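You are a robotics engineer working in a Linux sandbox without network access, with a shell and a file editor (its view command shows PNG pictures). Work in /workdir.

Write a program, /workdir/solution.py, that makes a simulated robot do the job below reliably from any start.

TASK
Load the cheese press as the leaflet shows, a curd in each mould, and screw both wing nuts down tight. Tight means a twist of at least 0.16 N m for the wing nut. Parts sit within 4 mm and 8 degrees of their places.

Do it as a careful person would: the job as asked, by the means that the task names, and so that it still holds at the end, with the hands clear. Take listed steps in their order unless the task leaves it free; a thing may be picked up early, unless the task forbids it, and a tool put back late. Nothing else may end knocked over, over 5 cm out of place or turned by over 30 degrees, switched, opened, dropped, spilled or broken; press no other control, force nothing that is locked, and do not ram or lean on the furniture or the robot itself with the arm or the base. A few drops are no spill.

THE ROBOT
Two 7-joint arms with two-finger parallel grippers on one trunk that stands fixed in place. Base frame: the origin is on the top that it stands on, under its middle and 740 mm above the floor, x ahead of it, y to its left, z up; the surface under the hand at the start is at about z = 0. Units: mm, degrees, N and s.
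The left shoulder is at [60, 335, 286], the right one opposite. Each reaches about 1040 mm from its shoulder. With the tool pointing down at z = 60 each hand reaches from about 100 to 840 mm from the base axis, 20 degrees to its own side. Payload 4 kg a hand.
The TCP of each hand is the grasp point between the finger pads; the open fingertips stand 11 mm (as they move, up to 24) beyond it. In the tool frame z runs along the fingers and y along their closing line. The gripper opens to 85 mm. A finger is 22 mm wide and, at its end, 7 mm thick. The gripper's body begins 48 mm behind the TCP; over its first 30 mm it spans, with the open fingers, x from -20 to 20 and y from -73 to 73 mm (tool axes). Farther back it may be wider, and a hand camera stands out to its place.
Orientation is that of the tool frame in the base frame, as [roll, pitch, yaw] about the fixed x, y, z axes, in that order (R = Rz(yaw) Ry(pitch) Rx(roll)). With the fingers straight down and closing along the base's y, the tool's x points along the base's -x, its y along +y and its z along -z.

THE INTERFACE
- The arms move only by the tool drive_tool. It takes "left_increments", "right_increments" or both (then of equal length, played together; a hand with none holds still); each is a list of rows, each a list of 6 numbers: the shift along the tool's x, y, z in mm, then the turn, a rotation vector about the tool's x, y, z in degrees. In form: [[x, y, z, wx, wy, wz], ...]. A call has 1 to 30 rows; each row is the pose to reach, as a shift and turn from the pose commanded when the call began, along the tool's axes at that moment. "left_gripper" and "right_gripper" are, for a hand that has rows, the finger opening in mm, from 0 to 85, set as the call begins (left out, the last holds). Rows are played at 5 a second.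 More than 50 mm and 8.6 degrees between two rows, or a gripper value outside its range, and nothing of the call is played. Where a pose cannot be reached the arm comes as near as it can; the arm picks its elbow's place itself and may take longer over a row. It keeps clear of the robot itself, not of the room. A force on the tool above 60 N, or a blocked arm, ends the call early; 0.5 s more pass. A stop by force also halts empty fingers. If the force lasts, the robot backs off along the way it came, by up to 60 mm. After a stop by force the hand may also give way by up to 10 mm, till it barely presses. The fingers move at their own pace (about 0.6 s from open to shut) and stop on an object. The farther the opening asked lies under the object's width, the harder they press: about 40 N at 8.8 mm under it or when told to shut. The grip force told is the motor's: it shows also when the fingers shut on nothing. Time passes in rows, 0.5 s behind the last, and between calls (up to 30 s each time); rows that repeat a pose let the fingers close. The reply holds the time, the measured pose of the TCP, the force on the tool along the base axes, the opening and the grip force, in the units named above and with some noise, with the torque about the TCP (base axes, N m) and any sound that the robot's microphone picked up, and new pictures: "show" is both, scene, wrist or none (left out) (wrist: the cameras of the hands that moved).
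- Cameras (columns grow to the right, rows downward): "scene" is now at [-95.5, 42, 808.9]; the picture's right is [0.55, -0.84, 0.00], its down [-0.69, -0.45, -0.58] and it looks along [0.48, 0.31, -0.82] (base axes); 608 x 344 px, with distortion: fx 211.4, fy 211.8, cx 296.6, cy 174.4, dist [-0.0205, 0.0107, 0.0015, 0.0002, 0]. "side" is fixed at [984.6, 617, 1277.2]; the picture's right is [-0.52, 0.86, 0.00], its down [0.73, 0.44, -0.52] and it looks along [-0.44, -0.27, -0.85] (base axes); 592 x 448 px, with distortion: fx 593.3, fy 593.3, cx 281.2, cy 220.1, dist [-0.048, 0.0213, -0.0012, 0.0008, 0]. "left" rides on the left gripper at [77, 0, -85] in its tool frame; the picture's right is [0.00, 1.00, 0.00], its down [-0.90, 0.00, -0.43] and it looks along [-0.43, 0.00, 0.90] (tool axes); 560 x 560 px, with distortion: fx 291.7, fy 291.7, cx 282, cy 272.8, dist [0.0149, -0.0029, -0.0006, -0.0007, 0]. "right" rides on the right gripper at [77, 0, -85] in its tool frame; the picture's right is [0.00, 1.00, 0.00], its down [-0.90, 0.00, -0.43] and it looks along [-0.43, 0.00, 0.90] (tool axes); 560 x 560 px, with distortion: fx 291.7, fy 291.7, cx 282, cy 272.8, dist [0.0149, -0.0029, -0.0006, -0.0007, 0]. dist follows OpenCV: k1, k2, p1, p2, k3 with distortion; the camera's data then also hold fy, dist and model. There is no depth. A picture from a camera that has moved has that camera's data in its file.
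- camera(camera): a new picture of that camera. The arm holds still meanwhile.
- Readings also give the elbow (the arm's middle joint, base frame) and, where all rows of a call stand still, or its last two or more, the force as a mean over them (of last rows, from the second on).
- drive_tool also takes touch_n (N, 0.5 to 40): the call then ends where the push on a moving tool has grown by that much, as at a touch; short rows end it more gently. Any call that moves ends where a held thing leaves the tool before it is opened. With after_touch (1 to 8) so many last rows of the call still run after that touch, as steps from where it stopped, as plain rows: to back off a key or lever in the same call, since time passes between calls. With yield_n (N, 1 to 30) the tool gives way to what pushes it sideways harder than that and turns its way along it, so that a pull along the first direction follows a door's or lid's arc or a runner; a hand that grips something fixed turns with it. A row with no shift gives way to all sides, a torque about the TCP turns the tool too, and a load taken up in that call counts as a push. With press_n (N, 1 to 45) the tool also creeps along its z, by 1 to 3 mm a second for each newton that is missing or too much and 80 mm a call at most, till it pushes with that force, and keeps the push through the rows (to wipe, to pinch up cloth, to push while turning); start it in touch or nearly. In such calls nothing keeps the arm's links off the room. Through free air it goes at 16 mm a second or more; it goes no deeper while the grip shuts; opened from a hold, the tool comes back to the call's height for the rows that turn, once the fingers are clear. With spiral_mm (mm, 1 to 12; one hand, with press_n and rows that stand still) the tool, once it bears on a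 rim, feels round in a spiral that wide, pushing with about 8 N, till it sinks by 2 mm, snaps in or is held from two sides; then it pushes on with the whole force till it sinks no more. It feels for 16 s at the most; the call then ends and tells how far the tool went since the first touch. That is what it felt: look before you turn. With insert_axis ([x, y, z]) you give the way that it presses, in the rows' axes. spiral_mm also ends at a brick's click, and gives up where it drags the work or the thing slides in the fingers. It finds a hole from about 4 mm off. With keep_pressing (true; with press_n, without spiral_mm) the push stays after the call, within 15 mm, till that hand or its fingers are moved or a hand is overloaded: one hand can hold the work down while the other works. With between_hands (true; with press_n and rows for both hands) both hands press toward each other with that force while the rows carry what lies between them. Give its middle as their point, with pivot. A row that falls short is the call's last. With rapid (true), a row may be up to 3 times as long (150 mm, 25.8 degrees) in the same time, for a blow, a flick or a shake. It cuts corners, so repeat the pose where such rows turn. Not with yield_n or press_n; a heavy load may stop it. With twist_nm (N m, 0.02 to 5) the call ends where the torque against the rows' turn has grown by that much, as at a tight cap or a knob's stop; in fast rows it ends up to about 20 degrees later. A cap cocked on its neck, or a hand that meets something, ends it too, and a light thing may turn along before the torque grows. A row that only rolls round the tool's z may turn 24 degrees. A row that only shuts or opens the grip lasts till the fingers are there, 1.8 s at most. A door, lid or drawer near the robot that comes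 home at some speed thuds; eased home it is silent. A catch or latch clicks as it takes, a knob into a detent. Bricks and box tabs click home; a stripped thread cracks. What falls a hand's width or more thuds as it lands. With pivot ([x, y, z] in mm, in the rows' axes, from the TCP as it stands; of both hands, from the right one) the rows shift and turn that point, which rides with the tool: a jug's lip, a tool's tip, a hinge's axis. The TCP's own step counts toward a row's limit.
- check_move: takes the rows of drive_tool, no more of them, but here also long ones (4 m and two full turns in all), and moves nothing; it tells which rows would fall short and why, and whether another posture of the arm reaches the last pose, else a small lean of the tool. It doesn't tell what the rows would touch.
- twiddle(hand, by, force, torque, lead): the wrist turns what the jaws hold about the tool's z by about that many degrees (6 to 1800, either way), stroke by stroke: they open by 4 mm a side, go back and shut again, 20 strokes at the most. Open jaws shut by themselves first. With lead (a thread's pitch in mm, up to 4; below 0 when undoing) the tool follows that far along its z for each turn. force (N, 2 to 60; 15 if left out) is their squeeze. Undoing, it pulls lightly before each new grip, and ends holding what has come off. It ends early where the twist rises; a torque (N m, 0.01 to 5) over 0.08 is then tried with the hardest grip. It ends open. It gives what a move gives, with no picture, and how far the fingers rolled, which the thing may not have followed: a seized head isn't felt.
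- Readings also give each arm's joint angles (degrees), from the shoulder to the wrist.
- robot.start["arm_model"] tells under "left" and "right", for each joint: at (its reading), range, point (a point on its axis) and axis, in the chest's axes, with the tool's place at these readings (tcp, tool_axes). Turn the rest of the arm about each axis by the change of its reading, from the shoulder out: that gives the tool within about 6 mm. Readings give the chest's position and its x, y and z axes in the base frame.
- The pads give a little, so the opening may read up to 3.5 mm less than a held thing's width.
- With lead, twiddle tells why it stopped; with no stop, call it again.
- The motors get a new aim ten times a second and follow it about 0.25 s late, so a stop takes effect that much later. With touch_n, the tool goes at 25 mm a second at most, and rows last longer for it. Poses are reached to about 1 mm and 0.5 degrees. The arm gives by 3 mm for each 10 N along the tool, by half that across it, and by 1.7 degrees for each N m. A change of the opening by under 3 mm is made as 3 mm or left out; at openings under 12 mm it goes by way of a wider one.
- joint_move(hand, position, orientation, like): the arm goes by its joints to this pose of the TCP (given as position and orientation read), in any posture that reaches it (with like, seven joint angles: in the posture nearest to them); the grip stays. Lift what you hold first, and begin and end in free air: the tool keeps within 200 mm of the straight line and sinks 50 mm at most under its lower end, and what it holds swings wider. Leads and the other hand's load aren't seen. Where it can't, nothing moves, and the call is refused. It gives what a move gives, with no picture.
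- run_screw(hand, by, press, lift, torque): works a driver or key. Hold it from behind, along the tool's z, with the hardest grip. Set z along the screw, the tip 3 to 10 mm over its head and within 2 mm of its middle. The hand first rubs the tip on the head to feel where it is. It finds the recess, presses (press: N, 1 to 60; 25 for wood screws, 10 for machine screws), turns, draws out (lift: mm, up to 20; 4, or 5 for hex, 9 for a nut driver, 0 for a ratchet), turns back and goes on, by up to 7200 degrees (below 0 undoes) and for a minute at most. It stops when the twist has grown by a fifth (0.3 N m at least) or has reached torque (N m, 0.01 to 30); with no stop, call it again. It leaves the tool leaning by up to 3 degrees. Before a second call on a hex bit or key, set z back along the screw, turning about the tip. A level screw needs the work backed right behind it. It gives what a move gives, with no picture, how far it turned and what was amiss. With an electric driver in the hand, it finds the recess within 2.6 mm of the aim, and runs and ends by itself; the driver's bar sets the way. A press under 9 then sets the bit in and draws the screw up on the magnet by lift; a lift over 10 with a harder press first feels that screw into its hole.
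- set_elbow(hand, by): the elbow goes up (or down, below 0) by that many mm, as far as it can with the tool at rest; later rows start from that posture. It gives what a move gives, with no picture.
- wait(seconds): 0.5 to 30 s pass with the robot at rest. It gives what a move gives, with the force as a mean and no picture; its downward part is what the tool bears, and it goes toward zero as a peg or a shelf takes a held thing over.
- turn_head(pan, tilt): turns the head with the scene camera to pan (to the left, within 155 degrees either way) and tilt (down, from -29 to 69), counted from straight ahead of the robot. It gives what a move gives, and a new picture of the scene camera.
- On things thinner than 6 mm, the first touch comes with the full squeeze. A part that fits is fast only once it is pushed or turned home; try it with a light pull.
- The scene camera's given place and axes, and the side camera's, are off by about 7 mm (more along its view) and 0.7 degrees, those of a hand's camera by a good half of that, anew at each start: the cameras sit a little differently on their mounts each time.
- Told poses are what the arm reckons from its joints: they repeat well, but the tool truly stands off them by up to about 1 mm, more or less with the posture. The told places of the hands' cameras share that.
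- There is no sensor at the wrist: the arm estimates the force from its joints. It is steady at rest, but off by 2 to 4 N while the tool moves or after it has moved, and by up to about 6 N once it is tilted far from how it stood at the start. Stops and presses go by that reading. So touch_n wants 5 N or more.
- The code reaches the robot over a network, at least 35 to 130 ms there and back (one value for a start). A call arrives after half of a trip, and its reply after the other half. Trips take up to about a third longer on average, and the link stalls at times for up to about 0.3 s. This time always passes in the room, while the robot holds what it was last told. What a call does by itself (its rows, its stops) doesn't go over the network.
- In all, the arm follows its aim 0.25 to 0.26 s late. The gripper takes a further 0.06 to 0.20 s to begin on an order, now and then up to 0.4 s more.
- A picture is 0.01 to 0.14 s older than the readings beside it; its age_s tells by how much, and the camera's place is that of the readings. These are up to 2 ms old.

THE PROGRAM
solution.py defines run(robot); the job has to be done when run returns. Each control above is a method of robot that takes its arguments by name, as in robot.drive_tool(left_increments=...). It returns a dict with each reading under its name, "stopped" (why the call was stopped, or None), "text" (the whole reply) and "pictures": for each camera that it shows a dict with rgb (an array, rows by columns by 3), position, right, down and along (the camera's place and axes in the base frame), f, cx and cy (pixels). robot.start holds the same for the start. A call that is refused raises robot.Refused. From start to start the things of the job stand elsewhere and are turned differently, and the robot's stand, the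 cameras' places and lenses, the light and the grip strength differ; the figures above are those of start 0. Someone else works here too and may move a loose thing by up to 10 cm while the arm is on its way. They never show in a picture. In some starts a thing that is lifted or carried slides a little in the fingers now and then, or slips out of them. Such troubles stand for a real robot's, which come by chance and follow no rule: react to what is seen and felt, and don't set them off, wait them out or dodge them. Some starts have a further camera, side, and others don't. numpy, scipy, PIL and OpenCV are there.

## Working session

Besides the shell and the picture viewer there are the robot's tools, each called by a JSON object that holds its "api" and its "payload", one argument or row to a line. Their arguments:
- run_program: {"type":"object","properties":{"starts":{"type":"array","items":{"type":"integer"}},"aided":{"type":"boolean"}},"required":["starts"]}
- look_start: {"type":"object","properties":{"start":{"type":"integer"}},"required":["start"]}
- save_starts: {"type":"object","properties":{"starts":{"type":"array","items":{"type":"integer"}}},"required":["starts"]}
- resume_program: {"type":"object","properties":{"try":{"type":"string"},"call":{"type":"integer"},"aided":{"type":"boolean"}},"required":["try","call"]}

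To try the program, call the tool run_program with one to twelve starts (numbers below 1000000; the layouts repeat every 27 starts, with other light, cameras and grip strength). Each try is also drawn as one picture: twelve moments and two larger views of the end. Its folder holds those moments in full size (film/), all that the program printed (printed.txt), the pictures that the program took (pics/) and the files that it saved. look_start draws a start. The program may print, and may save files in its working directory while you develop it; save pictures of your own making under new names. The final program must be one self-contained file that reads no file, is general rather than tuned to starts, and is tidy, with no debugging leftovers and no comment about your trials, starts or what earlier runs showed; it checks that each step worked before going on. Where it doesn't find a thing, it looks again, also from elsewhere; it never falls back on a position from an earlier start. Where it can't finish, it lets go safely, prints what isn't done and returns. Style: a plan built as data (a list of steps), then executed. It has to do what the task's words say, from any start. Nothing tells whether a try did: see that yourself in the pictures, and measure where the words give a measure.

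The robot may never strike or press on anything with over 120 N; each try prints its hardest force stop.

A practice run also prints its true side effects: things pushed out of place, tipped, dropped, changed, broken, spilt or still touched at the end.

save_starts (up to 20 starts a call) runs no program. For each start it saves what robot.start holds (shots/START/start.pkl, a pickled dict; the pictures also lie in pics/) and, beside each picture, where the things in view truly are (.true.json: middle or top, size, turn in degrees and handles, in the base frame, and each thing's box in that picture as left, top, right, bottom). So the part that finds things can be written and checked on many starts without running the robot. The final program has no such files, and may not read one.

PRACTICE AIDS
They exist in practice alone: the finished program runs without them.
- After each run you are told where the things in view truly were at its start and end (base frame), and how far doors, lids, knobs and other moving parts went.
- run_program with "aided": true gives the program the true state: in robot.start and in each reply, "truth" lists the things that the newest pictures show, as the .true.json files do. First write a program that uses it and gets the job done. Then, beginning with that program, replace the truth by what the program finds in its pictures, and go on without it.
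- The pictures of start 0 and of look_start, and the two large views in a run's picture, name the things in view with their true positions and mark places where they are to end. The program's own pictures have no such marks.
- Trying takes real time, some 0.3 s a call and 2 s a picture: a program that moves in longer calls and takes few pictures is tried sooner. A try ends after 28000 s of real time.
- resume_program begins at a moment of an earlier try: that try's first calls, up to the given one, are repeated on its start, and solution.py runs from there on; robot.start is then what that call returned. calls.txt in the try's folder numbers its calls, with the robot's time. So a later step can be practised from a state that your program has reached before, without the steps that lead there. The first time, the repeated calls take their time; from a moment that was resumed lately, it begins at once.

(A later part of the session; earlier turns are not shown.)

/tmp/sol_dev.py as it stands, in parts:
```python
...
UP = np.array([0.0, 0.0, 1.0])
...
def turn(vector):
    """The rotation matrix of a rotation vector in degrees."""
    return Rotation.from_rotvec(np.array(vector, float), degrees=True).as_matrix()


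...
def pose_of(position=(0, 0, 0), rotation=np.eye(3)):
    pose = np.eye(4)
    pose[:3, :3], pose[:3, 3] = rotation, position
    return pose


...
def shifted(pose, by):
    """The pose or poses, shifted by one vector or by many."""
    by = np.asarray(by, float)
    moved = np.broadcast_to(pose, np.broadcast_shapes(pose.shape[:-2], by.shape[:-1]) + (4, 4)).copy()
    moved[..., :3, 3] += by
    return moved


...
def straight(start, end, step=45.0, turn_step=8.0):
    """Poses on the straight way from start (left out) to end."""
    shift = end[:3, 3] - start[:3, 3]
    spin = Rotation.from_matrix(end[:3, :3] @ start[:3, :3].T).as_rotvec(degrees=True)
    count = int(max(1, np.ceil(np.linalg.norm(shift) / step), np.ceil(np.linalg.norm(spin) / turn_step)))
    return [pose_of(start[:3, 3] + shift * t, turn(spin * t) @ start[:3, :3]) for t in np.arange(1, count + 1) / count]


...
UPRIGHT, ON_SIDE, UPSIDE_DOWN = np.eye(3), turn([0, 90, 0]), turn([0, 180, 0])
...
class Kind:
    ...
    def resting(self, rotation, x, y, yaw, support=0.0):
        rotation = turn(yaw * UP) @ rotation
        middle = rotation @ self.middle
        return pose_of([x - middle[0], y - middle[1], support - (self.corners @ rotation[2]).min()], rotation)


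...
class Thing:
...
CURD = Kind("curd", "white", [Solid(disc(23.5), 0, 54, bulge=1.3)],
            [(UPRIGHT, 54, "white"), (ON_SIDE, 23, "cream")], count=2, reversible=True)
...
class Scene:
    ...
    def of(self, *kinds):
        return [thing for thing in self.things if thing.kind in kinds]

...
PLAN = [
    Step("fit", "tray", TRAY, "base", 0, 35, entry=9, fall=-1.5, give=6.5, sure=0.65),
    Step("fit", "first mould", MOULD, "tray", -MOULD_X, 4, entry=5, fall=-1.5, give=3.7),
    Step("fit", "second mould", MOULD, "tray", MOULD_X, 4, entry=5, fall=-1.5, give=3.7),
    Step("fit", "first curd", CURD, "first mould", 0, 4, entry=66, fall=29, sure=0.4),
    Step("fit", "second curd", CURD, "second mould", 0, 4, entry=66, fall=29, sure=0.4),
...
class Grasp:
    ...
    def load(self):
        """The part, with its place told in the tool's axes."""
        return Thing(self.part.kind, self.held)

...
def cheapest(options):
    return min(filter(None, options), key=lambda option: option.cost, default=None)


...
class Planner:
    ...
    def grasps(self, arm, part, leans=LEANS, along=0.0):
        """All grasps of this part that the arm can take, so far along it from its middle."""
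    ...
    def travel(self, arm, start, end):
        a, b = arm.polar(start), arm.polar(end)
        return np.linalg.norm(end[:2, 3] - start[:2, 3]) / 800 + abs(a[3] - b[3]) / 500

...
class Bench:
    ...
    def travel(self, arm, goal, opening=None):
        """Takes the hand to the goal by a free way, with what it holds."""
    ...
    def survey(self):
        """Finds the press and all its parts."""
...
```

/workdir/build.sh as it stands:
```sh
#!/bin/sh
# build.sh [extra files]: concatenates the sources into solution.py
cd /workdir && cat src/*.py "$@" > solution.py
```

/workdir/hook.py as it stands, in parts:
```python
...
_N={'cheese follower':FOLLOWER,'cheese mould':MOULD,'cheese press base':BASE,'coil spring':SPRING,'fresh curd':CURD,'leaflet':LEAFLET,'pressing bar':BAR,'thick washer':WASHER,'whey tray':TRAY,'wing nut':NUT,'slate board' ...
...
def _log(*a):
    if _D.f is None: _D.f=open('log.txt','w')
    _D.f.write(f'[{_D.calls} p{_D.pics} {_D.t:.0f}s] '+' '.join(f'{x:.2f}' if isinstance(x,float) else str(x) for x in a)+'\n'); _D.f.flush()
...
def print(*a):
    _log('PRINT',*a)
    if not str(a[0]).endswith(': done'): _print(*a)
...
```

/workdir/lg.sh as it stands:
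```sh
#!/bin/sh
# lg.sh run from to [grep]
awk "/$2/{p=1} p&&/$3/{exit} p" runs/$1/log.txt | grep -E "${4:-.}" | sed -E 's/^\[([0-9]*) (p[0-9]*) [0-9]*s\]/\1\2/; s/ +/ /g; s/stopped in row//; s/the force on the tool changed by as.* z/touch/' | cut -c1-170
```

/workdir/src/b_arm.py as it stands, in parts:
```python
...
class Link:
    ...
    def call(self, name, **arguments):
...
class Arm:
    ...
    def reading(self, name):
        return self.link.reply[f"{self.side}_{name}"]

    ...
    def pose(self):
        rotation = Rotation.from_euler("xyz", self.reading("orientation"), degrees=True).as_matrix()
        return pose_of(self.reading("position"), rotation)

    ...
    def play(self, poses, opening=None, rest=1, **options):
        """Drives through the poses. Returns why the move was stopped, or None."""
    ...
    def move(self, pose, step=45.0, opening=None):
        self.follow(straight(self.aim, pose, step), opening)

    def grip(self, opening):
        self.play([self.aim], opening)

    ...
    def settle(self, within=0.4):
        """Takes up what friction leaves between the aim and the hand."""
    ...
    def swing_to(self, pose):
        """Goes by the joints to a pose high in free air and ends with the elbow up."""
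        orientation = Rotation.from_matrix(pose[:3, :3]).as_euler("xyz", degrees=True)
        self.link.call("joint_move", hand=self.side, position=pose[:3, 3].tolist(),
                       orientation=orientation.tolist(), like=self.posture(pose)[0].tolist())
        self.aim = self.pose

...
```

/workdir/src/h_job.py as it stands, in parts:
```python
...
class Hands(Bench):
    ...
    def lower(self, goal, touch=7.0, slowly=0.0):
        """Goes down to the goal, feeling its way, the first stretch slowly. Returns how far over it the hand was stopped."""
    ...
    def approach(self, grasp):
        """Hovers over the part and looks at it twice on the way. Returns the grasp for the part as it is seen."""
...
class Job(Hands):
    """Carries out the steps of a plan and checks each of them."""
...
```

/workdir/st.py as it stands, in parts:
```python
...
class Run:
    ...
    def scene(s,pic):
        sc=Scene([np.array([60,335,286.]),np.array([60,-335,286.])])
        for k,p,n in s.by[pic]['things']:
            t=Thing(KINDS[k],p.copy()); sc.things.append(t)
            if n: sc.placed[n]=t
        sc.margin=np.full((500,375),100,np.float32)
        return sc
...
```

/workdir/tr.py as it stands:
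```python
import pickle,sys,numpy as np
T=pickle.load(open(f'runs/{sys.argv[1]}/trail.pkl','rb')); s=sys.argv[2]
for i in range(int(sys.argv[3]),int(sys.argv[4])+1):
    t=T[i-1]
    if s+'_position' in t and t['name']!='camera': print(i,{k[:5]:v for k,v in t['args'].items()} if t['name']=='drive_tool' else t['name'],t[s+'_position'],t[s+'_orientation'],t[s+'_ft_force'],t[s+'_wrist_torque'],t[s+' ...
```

```bash
cd /workdir; ./lg.sh 033_start1000 "fit the first curd" "fit the first spring" "=====|picked|lower|stop|sound|seated|plan|PRINT" | cut -c1-150; for r in runs/03[23]_*; do awk '/=====/{s=$0} /picked/&&s~/curd/{printf "%s/%s ",$6,$8}' $r/log.txt; done
```

```text
152p36 ===== fit the first curd
152p36 plan right [531.5 -90.1 27. ] tilt 0 hl [-69.1 -0. ] final hl [-55.3 -0. ] 0.34
169p38 stop  2 (right hand): the held thing left the tool; the comma z [350.0, 62.2]
171p38 picked w 40.80 F 1.80 strain 1.30
179p39 lower {'slowly': 10} 0.00 F [-0.2, -1.5, 0.9]
182p40 seated 1 0.36 [-1.1 -0.2 -0. ] err [-1.6 -1.2 -0. ] ttilt 0
191p42 seated 3 0.53 [-0.7 -0.1 -0. ] err [-1.1 -0.9 0. ] ttilt 0
191p42 ===== fit the second curd
191p42 plan right [413.5 176.1 27. ] tilt 0 hl [29.2 -0. ] final hl [21.8 -0. ] 0.35
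206p44 picked w 42.40 F 4.20 strain 9.50
216p45 lower {'slowly': 10} 0.00 F [0.6, -1.3, -0.5]
219p46 seated 1 0.65 [ 0. 0.5 -0. ] err [ 0.2 -1.1 -0. ] ttilt 0
219p46 ===== fit the first follower
219p46 plan right [613.3 5.5 22. ] tilt 0 hl [16.3 0. ] final hl [22.4 0. ] 0.47
224p47 refine follower 0.74 [ 0.3 -0.1 -0. ] tilt 0.00 err [ 0.6 -0.5 0. ] ttilt 0
226p48 refine follower 0.82 [-0. 0.1 -0. ] tilt 0.00 err [ 0.6 -0.4 -0. ] ttilt 0
233p48 picked w 23.60 F 30.20 strain 3.20
243p49 lower {'slowly': 10} 0.00 F [1.8, -2.0, 2.0]
246p50 seated 1 0.75 [-0.5 -0.3 -0. ] err [ 0.4 -0.6 0. ] ttilt 0
246p50 ===== fit the second follower
246p50 plan left [405.9 432.8 22. ] tilt 0 hl [-92.8 12. ] final hl [-136.2 12. ] 0.77
254p51 refine follower 0.60 [-0.5 0.9 0. ] tilt 0.00 err [-0.6 -0.2 -0. ] ttilt 0
256p52 refine follower 0.68 [ 0.1 -0.1 -0. ] tilt 0.00 err [-0.5 -0.3 -0. ] ttilt 0
263p52 picked w 23.20 F 30.20 strain 4.67
274p53 lower {'slowly': 10} 0.00 F [-2.4, 0.0, 1.3]
277p54 seated 1 0.73 [0.4 0.5 0. ] err [ 0.2 0.6 -0. ] ttilt 0
277p54 ===== fit the bar
277p54 plan left [ 225.4 -404.8 10. ] tilt 0 hl [-98.7 24. ] final hl [-98.6 24. ] 1.12
293p56 picked w 36.00 F 33.40 strain 0.42
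303p57 lower {'slowly': 10} 0.00 F [-0.7, 0.1, -1.6]
307p58 seated 1 0.87 [0.1 0.4 0. ] err [-0.2 -0.3 -0. ] ttilt 0 dyaw 0.3
42.40/3.80 41.20/6.30 42.90/3.80 42.90/3.70 42.80/3.40 43.10/2.80 42.80/2.70 42.80/3.10 42.50/3.90 41.70/5.90 42.80/3.80 43.50/4.50 40.00/23.30 42.80/3.90 42.80/3.80 43.20/4.00 43.50/3.30 40.80/1.80 42.40/4.20 42.90/3.60 43.10/3.30 42.80/3.60 43.90/6.20 42.80/3.40 42.90/3.20 40.80/6.70 42.90/3.60 43.20/3.20 
```

```bash
cd /workdir && cat > cg.py <<'EOF'
import pickle,glob,sys
for r in sorted(glob.glob('runs/0[2-9]*/trail.pkl')):
    if len(sys.argv)>1 and not any(a in r for a in sys.argv[1:]): continue
    T=pickle.load(open(r,'rb')); o=[]
    for i,t in enumerate(T):
        for s in('left','right'):
            g=t['args'].get(s+'_gripper')
            if g is not None and 39<g<42.5:
                j=i+1; F=[]
                while j<len(T) and T[j]['args'].get(s+'_gripper') is None:
                    if s+'_grasp_force' in T[j]: F.append(T[j][s+'_grasp_force'])
                    j+=1
                o.append(f"{i+1}{s[0]}{g}:{t[s+'_gripper_width']}/{t[s+'_grasp_force']}"+(f"[{min(F)},{max(F)}]" if F else ''))
    print(r[5:-10].replace('_start','_'),*o)
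EOF
python3 cg.py; python3 tr.py 033_start1000 right 164 173 | cut -c1-150; grep -n "40.00 F 23" runs/03*/log.txt;  grep -B8 -A8 "40.00 F 23" runs/03*/log.txt -h| cut -c1-150
```

```text
022_39 365l41.5:42.8/3.1[2.6,3.5] 396l41.5:42.8/4.2[2.7,3.3]
022_40 481l41.5:42.8/3.6[2.6,3.5] 513l41.5:42.8/3.4[2.8,3.9]
023_55 179l41.5:42.9/3.6[2.6,3.8] 217r41.5:42.9/3.5[2.4,3.7]
023_59 283r41.5:44.1/0.9 285r40.2:40.3/4.4[3.8,4.5] 322r41.5:44.5/0.7 324r40.2:41.0/3.6[2.7,5.4] 377r41.5:44.1/1.0 379r40.2:41.0/3.4[2.0,21.0] 611r41.5:42.9/3.6[2.3,8.6] 758r41.5:42.6/2.1 760r40.2:42.9/11.0[0.0,0.0] 854r41.5:42.2/1.3 856r40.2:40.7/3.0[1.3,2.6]
023_65 179r41.5:42.9/3.7[2.8,3.5] 221l41.5:42.2/3.4[2.9,3.6]
024_44 195l41.5:45.2/11.5[2.6,3.6] 224l41.5:42.2/3.4[2.6,3.7]
024_45 168l41.5:42.8/4.2[2.9,4.1] 197l41.5:42.4/4.2[3.1,3.8]
024_46
024_47 153l41.5:42.9/3.4[2.7,3.6] 179l41.5:42.4/3.5[3.2,4.0]
024_48 144l41.5:39.1/15.3[3.6,5.1] 159l41.5:42.3/3.4[2.9,3.6] 180l41.5:43.2/6.0[0.1,0.1] 215l41.5:42.8/2.8[1.8,2.8]
024_51 145l41.5:42.9/3.3[2.1,2.9] 175r41.5:43.2/3.4[2.7,3.2]
024_53 172r41.5:42.9/3.6[2.5,3.0] 207l41.5:42.9/4.2[2.9,4.0]
024_60
030_45
031_45
032_68 153r41.5:42.4/3.8[2.8,3.6] 181r41.5:41.2/6.3[5.2,6.0]
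032_69 169l41.5:42.9/3.8[3.0,3.9] 198l41.5:42.9/3.7[3.0,3.7]
032_70 155l41.5:42.8/3.4[3.0,3.4] 176l41.5:43.1/2.8[2.6,3.3]
032_73 152l41.5:42.8/2.7[3.0,3.4] 178l41.5:42.8/3.1[2.8,4.1]
032_76 158l41.5:42.5/3.9[3.5,4.3] 186l41.5:44.5/0.6 188l40.2:41.7/5.9[2.2,3.2]
032_77 175r41.5:42.8/3.8[3.0,4.1] 204r41.5:43.5/4.5[1.5,2.9]
032_79 164l41.5:40.0/23.3[0.1,0.1] 195l41.5:42.8/3.9[2.9,4.1] 225l41.5:42.8/3.8[2.4,3.9]
032_87 170l41.5:43.2/4.0[3.0,3.9] 195l41.5:43.5/3.3[2.3,3.0]
033_1000 169r41.5:42.0/0.7 171r40.2:40.8/1.8[1.5,2.2] 206r41.5:42.4/4.2[2.7,3.6]
033_60
033_81
033_84 211l41.5:42.9/3.6[3.0,3.8]
033_85 158l41.5:43.1/3.3[2.7,3.5] 191r41.5:42.8/3.6[3.0,3.8]
033_88 186r41.5:43.9/6.2[2.5,3.8] 214r41.5:42.8/3.4[3.0,4.0]
033_89 174r41.5:42.9/3.2[3.2,3.8] 209l41.5:40.8/6.7[5.7,6.7]
033_90 171l41.5:42.9/3.6[2.7,3.7] 200l41.5:43.2/3.2[2.6,4.0]
164 {} [528.7, -89.4, 81.8] [-179.9, 0.1, -69.2] [-0.3, -1.0, 1.8] [0.12, 0.06, 0.03] 62.8 
165 {} [530.4, -89.4, 82.4] [-179.8, 0.1, -69.2] [-0.7, -0.6, 2.0] [0.05, 0.0, 0.03] 62.8 
166 {} [530.5, -90.1, 82.1] [179.7, 0.3, -68.7] [0.1, -1.0, 1.0] [0.05, 0.04, 0.03] 62.8 
167 {} [530.3, -89.2, 81.9] [-179.8, 0.1, -69.2] [0.4, -1.4, 0.2] [0.14, 0.14, 0.04] 62.8 
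168 {'touch': 7.0} [530.8, -89.9, 62.4] [-179.8, 0.1, -69.2] [1.0, -0.4, 1.1] [0.19, 0.04, 0.04] 62.8 
169 {'right': 41.5} [530.4, -89.6, 62.2] [-179.9, -0.3, -69.2] [1.5, -2.3, 1.2] [0.4, 0.19, 0.06] 42.0 2 (
170 {'right': 45.5} [530.4, -89.5, 62.2] [-179.9, -0.3, -69.2] [1.5, -2.3, 1.6] [0.38, 0.19, 0.05] 46.0 
171 {'right': 40.2} [530.5, -89.5, 62.5] [-179.9, -0.3, -69.2] [1.8, -2.1, 2.4] [0.38, 0.24, 0.12] 40.8 
172 {} [530.3, -89.8, 87.1] [-179.9, -0.3, -69.2] [-0.1, -0.7, 0.4] [0.05, 0.03, 0.0] 40.8 
runs/032_start79/log.txt:44:[164 p35 297s]  picked w 40.00 F 23.30 strain 3.10
[139 p32 257s]  lower {'slowly': 10} 0.00 F [0.7, -0.5, 2.3]
[141 p32 264s]  lower {'slowly': 5} 0.00 F [0.1, -0.1, 2.6]
[144 p33 267s]  press True 0.91/2.49 0.91/2.49 press base d [-0.3  0.2] err [0.5 1.3 0. ] ttilt 0 dyaw 0.7
[144 p33 267s]  seated 1 0.86 [ 0.4 -1.  -0. ] err [-0.  0. -0.] ttilt 0
[144 p33 267s] ===== fit the first curd
[144 p33 267s] plan left [488.4 396.1  27. ] tilt 0 hl [15.2  0. ] final hl [-30.  -0.] 0.47
[153 p34 285s]  refine curd 0.74 [-0.3 -0.3  0. ] tilt 0.00 err [-0.9 -0.2  0. ] ttilt 0
[155 p35 287s]  refine curd 0.71 [ 0.3  0.1 -0. ] tilt 0.00 err [-0.5 -0.2  0. ] ttilt 0
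[164 p35 297s]  picked w 40.00 F 23.30 strain 3.10
[165 p35 297s]   stop stopped in row 3 (left hand): the held thing left the tool; the comman z [78.9, 350.2]
[165 p35 297s] PRINT fit the first curd: it slipped out of the fingers
[166 p35 299s] ===== fit the first curd
[180 p38 319s]  search curd 3 160 (array([487.7, 395.5,  27.7]), 1, np.float64(0.89), 0.79, 'err [-0.3 -0.5  0.7] ttilt 0')
[180 p38 319s] plan left [487.7 395.5  27.7] tilt 1 hl [96.8  0.5] final hl [51.7 -0. ] 0.47
[184 p39 324s]  refine curd 0.76 [ 0.7 -0.3 -0.7] tilt 0.00 err [ 0.4 -0.9 -0. ] ttilt 0
[186 p40 326s]  refine curd 0.69 [ 0.1 -0.2 -0. ] tilt 0.00 err [ 0.5 -1.  -0. ] ttilt 0
[195 p40 336s]  picked w 42.80 F 3.90 strain 5.30
```

```bash
cd /workdir && cat > exp2.py <<'EOF'

def _run(robot):
    job=Job(robot,PLAN); job.survey(); rng=np.random.default_rng(1); out=[]
    for part in job.scene.of(CURD):
        g=cheapest([g for a in job.arms for g in job.planner.grasps(a,part,(0,))])
        if not g: continue
        try: g=job.approach(g)
        except Trouble: continue
        arm=g.arm; arm.settle(); job.lower(g.pose)
        for n in range(24):
            name,seq=[('A',[41.5]),('B',[51,47.8,44.7,41.5]),('C',[50,41.5])][n%3]
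            off=rng.uniform(-1.2,1.2,2); rec=[]
            arm.play([g.pose@pose_of([*off,0])],63)
            for w in seq:
                s=arm.play([arm.aim],w); rec.append((arm.width,arm.reading('grasp_force'),bool(s)))
            job.link.call('wait',seconds=0.5); rec.append((arm.width,arm.reading('grasp_force'),False))
            _log('GRIP',name,off,' '.join(f"{w}/{f}{'!'*s}" for w,f,s in rec))
        arm.grip(63); arm.move(shifted(g.pose,100*UP))
EOF
./build.sh hook.py exp2.py; grep -h "broken" runs/*/printed.txt | head -3
```

```text
(no output)
```

{"api": "run_program", "payload": {
  "starts": [1000,69,70]
}}

```text
start 1000: the program ran to its end; ended at 392 s after 294 calls; force stops 0; side effects: cheese curd broken; picture: runs/034_start1000/film.png
truly, at the start (base frame, mm): cheese press base middle [315.0, -86.0, 109.0], turned -99.0 degrees; whey tray middle [134.0, 163.0, 10.0], turned -109.0 degrees; pressing bar middle [226.0, -404.0, 10.0], turned -99.0 degrees; cheese mould middle [285.0, 444.0, 35.0], turned 37.0 degrees; fresh curd middle [413.0, 177.0, 27.0], turned -156.0 degrees; cheese follower middle [406.0, 434.0, 22.0], turned -20.0 degrees; coil spring middle [358.0, -315.0, 20.0], turned -120.0 degrees; thick washer middle [148.0, -190.0, 4.0], turned -13.0 degrees; cheese mould middle [456.0, -1.0, 35.0], turned 14.0 degrees; fresh curd middle [531.0, -89.0, 27.0], turned 27.0 degrees; cheese follower middle [613.0, 6.0, 22.0], turned 99.0 degrees; coil spring middle [276.0, -525.0, 9.0], turned -29.0 degrees; thick washer middle [162.0, -258.0, 4.0], turned 14.0 degrees; wing nut middle [419.0, -305.0, 10.0], turned -133.0 degrees; wing nut middle [419.0, -221.0, 10.0], turned -111.0 degrees; leaflet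 middle [562.0, -422.0, 133.0], turned -98.0 degrees
truly, at the end (base frame, mm): cheese press base middle [315.0, -86.0, 109.0], turned -99.0 degrees; whey tray middle [134.0, 163.0, 10.0], turned -109.0 degrees; pressing bar middle [226.0, -404.0, 10.0], turned -99.0 degrees; cheese mould middle [285.0, 444.0, 35.0], turned 37.0 degrees; fresh curd middle [417.0, 179.0, 27.0], turned -150.0 degrees; cheese follower middle [406.0, 434.0, 22.0], turned -20.0 degrees; coil spring middle [358.0, -315.0, 20.0], turned -120.0 degrees; thick washer middle [148.0, -190.0, 4.0], turned -13.0 degrees; cheese mould middle [456.0, -1.0, 35.0], turned 14.0 degrees; fresh curd middle [533.0, -91.0, 27.0], turned 22.0 degrees; cheese follower middle [613.0, 6.0, 22.0], turned 99.0 degrees; coil spring middle [276.0, -525.0, 9.0], turned -29.0 degrees; thick washer middle [162.0, -258.0, 4.0], turned 14.0 degrees; wing nut middle [419.0, -305.0, 10.0], turned -133.0 degrees; wing nut middle [419.0, -221.0, 10.0], turned -111.0 degrees; slate board middle [519.0, 194.0, 4.0], turned -98.0 degrees

start 69: the program ran to its end; ended at 390 s after 290 calls; force stops 0; side effects: cheese curd broken; cheese curd broken; picture: runs/034_start69/film.png
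truly, at the start (base frame, mm): cheese press base middle [333.0, -115.0, 109.0], turned -84.0 degrees; whey tray middle [118.0, 147.0, 10.0], turned 93.0 degrees; pressing bar middle [304.0, -446.0, 10.0], turned 110.0 degrees; cheese mould middle [256.0, 321.0, 35.0], turned 8.0 degrees; fresh curd middle [467.0, 390.0, 27.0], turned -104.0 degrees; cheese follower middle [453.0, -6.0, 22.0], turned 84.0 degrees; coil spring middle [458.0, -344.0, 20.0], turned 8.0 degrees; thick washer middle [173.0, -444.0, 4.0], turned 75.0 degrees; cheese mould middle [358.0, 140.0, 35.0], turned -115.0 degrees; fresh curd middle [612.0, 57.0, 27.0], turned -44.0 degrees; cheese follower middle [477.0, -84.0, 22.0], turned -109.0 degrees; coil spring middle [509.0, -194.0, 20.0], turned -113.0 degrees; thick washer middle [418.0, -535.0, 11.0], turned -42.0 degrees; wing nut middle [166.0, -197.0, 10.0], turned 106.0 degrees; wing nut middle [520.0, -408.0, 10.0], turned -19.0 degrees; leaflet middle [671.0, -344.0, 133.0], turned -83.0 degrees
truly, at the end (base frame, mm): cheese press base middle [333.0, -115.0, 109.0], turned -84.0 degrees; whey tray middle [118.0, 147.0, 10.0], turned 93.0 degrees; pressing bar middle [304.0, -446.0, 10.0], turned 110.0 degrees; cheese mould middle [256.0, 321.0, 35.0], turned 8.0 degrees; fresh curd middle [468.0, 391.0, 27.0], turned -98.0 degrees; cheese follower middle [453.0, -6.0, 22.0], turned 84.0 degrees; coil spring middle [458.0, -344.0, 20.0], turned 8.0 degrees; thick washer middle [173.0, -444.0, 4.0], turned 75.0 degrees; cheese mould middle [358.0, 140.0, 35.0], turned -115.0 degrees; fresh curd middle [619.0, 53.0, 27.0], turned -48.0 degrees; cheese follower middle [477.0, -84.0, 22.0], turned -109.0 degrees; coil spring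 middle [509.0, -194.0, 20.0], turned -113.0 degrees; thick washer middle [418.0, -535.0, 11.0], turned -42.0 degrees; wing nut middle [166.0, -197.0, 10.0], turned 106.0 degrees; wing nut middle [520.0, -408.0, 10.0], turned -19.0 degrees; slate board middle [460.0, 236.0, 4.0], turned -83.0 degrees

start 70: the program ran to its end; ended at 400 s after 290 calls; force stops 0; side effects: none; picture: runs/034_start70/film.png
truly, at the start (base frame, mm): cheese press base middle [338.0, 130.0, 109.0], turned -104.0 degrees; whey tray middle [336.0, 411.0, 10.0], turned -3.0 degrees; pressing bar middle [215.0, -190.0, 10.0], turned -103.0 degrees; cheese mould middle [430.0, 526.0, 35.0], turned 103.0 degrees; fresh curd middle [530.0, 139.0, 27.0], turned -88.0 degrees; cheese follower middle [511.0, 433.0, 22.0], turned -153.0 degrees; coil spring middle [465.0, 46.0, 20.0], turned -149.0 degrees; thick washer middle [158.0, 65.0, 4.0], turned 157.0 degrees; cheese mould middle [265.0, 574.0, 35.0], turned -47.0 degrees; fresh curd middle [573.0, 301.0, 35.0], turned -145.0 degrees; cheese follower middle [187.0, 147.0, 22.0], turned 44.0 degrees; coil spring middle [552.0, 14.0, 20.0], turned -109.0 degrees; thick washer middle [94.0, -204.0, 4.0], turned -33.0 degrees; wing nut middle [409.0, -100.0, 10.0], turned 12.0 degrees; wing nut middle [335.0, -330.0, 10.0], turned -125.0 degrees; leaflet middle [559.0, -237.0, 133.0], turned -98.0 degrees
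truly, at the end (base frame, mm): cheese press base middle [338.0, 130.0, 109.0], turned -104.0 degrees; whey tray middle [336.0, 411.0, 10.0], turned -3.0 degrees; pressing bar middle [215.0, -190.0, 10.0], turned -103.0 degrees; cheese mould middle [430.0, 526.0, 35.0], turned 103.0 degrees; fresh curd middle [530.0, 140.0, 27.0], turned -91.0 degrees; cheese follower middle [511.0, 433.0, 22.0], turned -153.0 degrees; coil spring middle [465.0, 46.0, 20.0], turned -149.0 degrees; thick washer middle [158.0, 65.0, 4.0], turned 157.0 degrees; cheese mould middle [265.0, 574.0, 35.0], turned -47.0 degrees; fresh curd middle [573.0, 301.0, 35.0], turned -133.0 degrees; cheese follower middle [187.0, 147.0, 22.0], turned 44.0 degrees; coil spring middle [552.0, 14.0, 20.0], turned -109.0 degrees; thick washer middle [94.0, -204.0, 4.0], turned -33.0 degrees; wing nut middle [409.0, -100.0, 10.0], turned 12.0 degrees; wing nut middle [335.0, -330.0, 10.0], turned -125.0 degrees; slate board middle [608.0, 356.0, 4.0], turned -90.0 degrees
```

```bash
cd /workdir && for s in 1000 69 70; do echo $s; grep GRIP runs/034_start$s/log.txt | sed -E 's/.*GRIP //; s/ \[[^]]*\]//' | awk '{printf "%s | ", $0; if(NR%3==0) print ""}' | sed -E 's/ 5[01]\.[0-9]\/0\.[0-9]//g'; done
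```

```text
1000
A 42.8/3.8 42.8/4.3 | B 47.6/0.8 45.2/1.4 42.4/3.4 42.4/3.9 | C 42.4/3.9 42.8/5.0 | 
A 42.8/3.5 42.8/4.3 | B 47.6/0.5 45.2/1.2 42.4/3.3 42.4/3.9 | C 42.8/4.0 42.8/3.8 | 
A 42.8/3.2 42.8/4.0 | B 47.6/0.6 45.2/1.3 42.4/3.6 42.4/4.4 | C 42.4/4.0 42.8/4.7 | 
A 42.8/3.9 42.8/4.0 | B 47.6/0.2 45.2/1.9 42.4/3.5 42.4/4.1 | C 42.4/4.1 42.4/3.8 | 
A 42.4/4.3 42.8/3.8 | B 48.4/0.1 44.8/2.3 42.4/4.2 42.4/4.1 | C 42.0/4.9 42.0/4.3 | 
A 42.8/3.6 43.2/4.1 | B 48.0/0.0 44.8/2.3 42.8/4.1 42.8/4.2 | C 42.8/3.6 42.8/3.8 | 
A 42.8/3.5 42.8/3.4 | B 48.0/0.1 44.4/1.7 42.8/4.2 42.8/4.2 | C 42.8/4.0 42.8/3.9 | 
A 42.8/3.1 42.8/3.7 | B 48.0/0.5 44.4/2.2 42.8/3.6 42.8/4.0 | C 42.8/3.7 42.8/4.1 | 
A 42.4/3.9 42.4/4.1 | B 48.4/0.1 41.2/21.8 42.4/3.1 42.4/3.3 | C 42.4/3.9 42.4/3.5 | 
A 42.4/3.5 42.4/3.0 | B 48.4/0.3 44.8/1.4 42.0/3.7 42.0/3.2 | C 42.4/3.0! 42.4/2.0 | 
A 42.0/2.2 42.0/1.9 | B 48.0/0.1 45.2/0.6 41.6/2.0 41.6/2.3 | C 49.6/0.1 42.4/2.2 42.4/2.0 | 
A 42.0/2.2 42.0/2.5 | B 47.6/0.0 45.2/0.9 42.4/1.0! 42.0/0.4 | C 41.6/1.3! 41.6/1.1 | 
A 42.0/1.1 42.0/1.1 | B 48.0/0.1 45.2/0.1 36.0/14.1 42.4/8.5 | C 49.6/0.0 43.6/1.8! 42.0/1.1 | 
A 42.8/3.5! 40.4/2.1 | B 48.0/0.1 45.2/0.1 41.6/1.3 41.6/2.1 | C 49.6/0.1 42.0/0.7 42.0/1.3 | 
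A 41.6/1.0! 41.6/1.9 | B 47.6/0.2 44.4/0.1 42.0/1.1 42.0/0.8 | C 40.4/2.7 40.4/2.4 | 
A 42.0/1.2 42.0/1.8 | B 48.0/0.0 44.8/0.0 42.8/3.3! 42.0/1.0 | C 40.8/2.2 40.8/2.2 | 
69
A 42.2/4.0 42.9/4.0 | B 47.7/0.3 46.1/0.3! 42.9/7.3! 42.2/1.5 | C 42.2/2.2 42.2/1.9 | 
A 41.9/2.2 41.9/2.0 | B 48.0/0.0 45.1/0.9 43.2/0.3! 41.3/3.3 | C 49.9/0.0 40.6/3.7 40.6/3.0 | 
A 40.3/3.3 40.6/2.9 | B 47.7/0.1 44.8/0.5 41.9/1.3! 41.9/1.8 | C 49.9/0.0 41.3/2.8 41.3/2.6 | 
A 41.9/1.9 41.9/1.4 | B 47.7/0.0 44.8/0.8 36.8/15.8! 41.9/2.3 | C 49.9/0.0 40.3/2.6 40.6/3.3 | 
A 41.9/1.4 41.9/2.0 | B 48.0/0.1 45.1/0.3 41.9/1.9 41.6/2.0 | C 49.6/0.0 40.6/2.8 40.6/2.6 | 
A 41.3/3.0 41.3/2.7 | B 48.0/0.0 45.1/0.4 43.2/0.2! 42.2/0.3 | C 49.9/0.1 41.9/1.9 41.9/1.7 | 
A 40.6/2.3 41.3/2.6 | B 48.0/0.0 44.8/0.1 40.6/4.0 40.6/2.8 | C 41.3/2.7 41.3/2.8 | 
A 41.6/1.4! 41.6/1.3 | B 47.7/0.1 44.8/0.0 40.6/2.5 40.6/2.8 | C 49.6/0.1 41.9/1.7! 41.9/1.2 | 
A 41.9/1.1! 41.6/1.3 | B 47.7/0.0 44.8/0.0 41.3/1.9 41.3/2.0 | C 49.9/0.2 41.6/1.0 41.6/2.3 | 
A 41.3/1.4 41.6/1.4 | B 48.3/0.1 45.1/0.4 41.9/1.6 41.9/1.8 | C 49.9/0.2 41.9/1.0! 42.2/0.8 | 
A 41.6/1.0 41.6/1.5 | B 47.7/0.1 44.8/0.4 41.3/2.1 41.3/1.8 | C 49.9/0.1 41.6/1.4 41.6/1.6 | 
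A 41.3/2.0 41.3/1.7 | B 48.0/0.1 45.1/0.0 41.3/2.1 41.3/1.7 | C 49.9/0.1 41.3/2.0 41.3/2.4 | 
A 41.3/1.7 41.3/2.0 | B 48.0/0.1 45.1/0.0 41.6/1.9 41.6/1.4 | C 40.6/1.4 40.6/2.0 | 
A 42.9/0.1! 51.2/1.2 | B 47.7/0.1 44.8/0.1 35.5/11.6 41.9/1.1 | C 49.9/0.1 40.6/1.6 40.6/1.8 | 
A 40.3/2.0 40.3/2.0 | B 47.7/0.0 44.5/0.0 41.9/1.1 41.9/0.8 | C 49.6/0.1 43.2/0.1! 43.2/0.7 | 
A 42.9/0.0! 39.0/22.7 | B 47.7/0.0 44.5/0.0 41.9/0.6 41.9/1.2 | C 49.9/0.0 42.9/0.0! 40.0/4.3 | 
70
A 42.3/3.8 42.3/13.0 | B 48.4/0.1 44.8/2.5 43.7/4.5! 42.3/2.2 | C 42.3/2.8 42.3/2.6 | 
A 42.0/3.3 42.0/2.9 | B 47.9/0.0 45.1/1.3! 44.5/0.1! | C 42.3/2.7 42.3/2.8 | 
A 42.3/2.1 42.3/2.7 | B 47.9/0.0 45.1/0.1! 43.1/1.8! 44.0/0.3 | C 42.3/2.4 42.3/2.3 | 
A 42.3/2.6 42.0/2.3 | B 47.9/0.0 45.1/0.6 40.9/3.7 40.9/3.1 | C 49.6/0.1 44.5/0.5! | 
A 42.3/2.5 42.3/2.1 | B 47.9/0.0 45.6/0.7 44.0/0.4! 41.7/3.3 | C 42.3/2.4 42.3/2.6 | 
A 42.3/2.7 42.3/2.1 | B 47.9/0.1 45.6/0.7 42.8/1.9! | C 41.7/2.9 41.7/2.7 | 
A 41.7/3.4 41.7/2.5 | B 47.6/0.0 44.8/0.7 44.5/1.7! 41.7/3.0 | C 42.3/1.9 42.3/1.6 | 
A 42.3/2.2 42.3/1.7 | B 47.9/0.1 45.6/1.1 44.0/0.2! 37.2/13.3 | C 42.0/2.4 42.0/2.4 | 
A 42.8/3.6 43.1/4.1 | B 47.9/0.6 45.6/1.3! 43.7/5.8! 42.3/2.9 | C 42.3/2.3 42.3/2.7 | 
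A 42.3/3.0 42.3/2.4 | B 48.4/0.2 45.1/1.4 42.8/1.4! 39.5/19.4 | C 49.6/0.0 41.7/3.6 41.7/3.1 | 
A 42.0/2.8 42.0/2.6 | B 47.6/0.0 44.8/0.7 44.0/0.4! | C 42.3/2.6 42.3/2.6 | 
A 42.3/2.9 42.3/2.5 | B 47.9/0.0 45.1/0.1! 44.0/0.7! 42.0/2.6 | C 42.8/2.6! 42.8/2.1 | 
A 42.0/1.8 42.0/2.6 | B 47.9/0.0 45.1/0.9 42.3/1.1! 42.3/1.9 | C 42.3/2.1 42.3/2.2 | 
A 42.0/1.8 42.0/1.7 | B 47.9/0.0 45.1/0.3 42.8/1.1! 42.8/1.8 | C 42.3/1.7 42.3/2.0 | 
A 42.3/1.9 42.3/1.4 | B 47.9/0.2 45.1/0.0 40.9/2.9 40.9/3.1 | C 49.6/0.1 42.8/1.1! 42.3/1.2 | 
A 42.3/1.9 42.3/2.2 | B 47.9/0.1 45.1/0.5 40.9/3.5 40.9/3.0 | C 49.6/0.0 44.0/0.3! 42.0/2.4 | 
```

```bash
cd /workdir
cat > exp2.py <<'EOF'

def _run(robot):
    job=Job(robot,PLAN); T=robot.start['truth']; rng=np.random.default_rng(int(abs(T[0]['centre'][0])*100+robot.start['pictures']['left']['f']*100))
    sc=job.scene; sc.margin=np.full((500,375),100,np.float32)
    T=list(T)+list(job.link.call("turn_head", pan=0, tilt=60)['truth'])
    for t in {(t['name'],*np.round(t['centre'])):t for t in T}.values():
        k=_N[t['name']]; sc.things.append(Thing(k,k.resting(UPRIGHT,*t['centre'][:2],t['yaw'],max(0,t['foot_top_z'][0]))))
    for arm in job.arms:
        arm.move(shifted(arm.aim, max(0, 370 - arm.aim[2, 3]) * UP)); arm.swing_to(arm.parking)
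    for part in sc.of(CURD):
        g=cheapest([g for a in job.arms for g in job.planner.grasps(a,part,(0,))])
        if not g: continue
        arm=g.arm
        try: job.travel(arm,shifted(g.pose,30*UP),63)
        except Trouble: continue
        c=min([np.array(t['centre']) for t in job.link.call('camera',camera=arm.side)['truth'] if t['name']=='fresh curd'],key=lambda c:np.linalg.norm(c-part.middle))
        if np.linalg.norm(c-part.middle)>3: continue
        _log('GRIP new')
        for n in range(16):
            w,deep=[(41.5,0),(39.3,0),(41.5,19),(39.3,19)][rng.integers(4)]
            off=rng.uniform(-.7,.7,2); rec=[]
            arm.play([arm.aim]*3+straight(arm.aim,g.pose@pose_of([*off,deep],turn(rng.uniform(-25,25)*UP)),5,6),63)
            s=arm.play([arm.aim],w); rec.append((arm.width,arm.reading('grasp_force'),bool(s)))
            for _ in range(2): job.link.call('wait',seconds=0.5); rec.append((arm.width,arm.reading('grasp_force'),False))
            _log('GRIP',w,deep,' '.join(f"{w}/{f}{'!'*s}" for w,f,s in rec))
        arm.grip(63); arm.move(shifted(g.pose,100*UP))
EOF
./build.sh hook.py exp2.py
```

```text
(no output)
```

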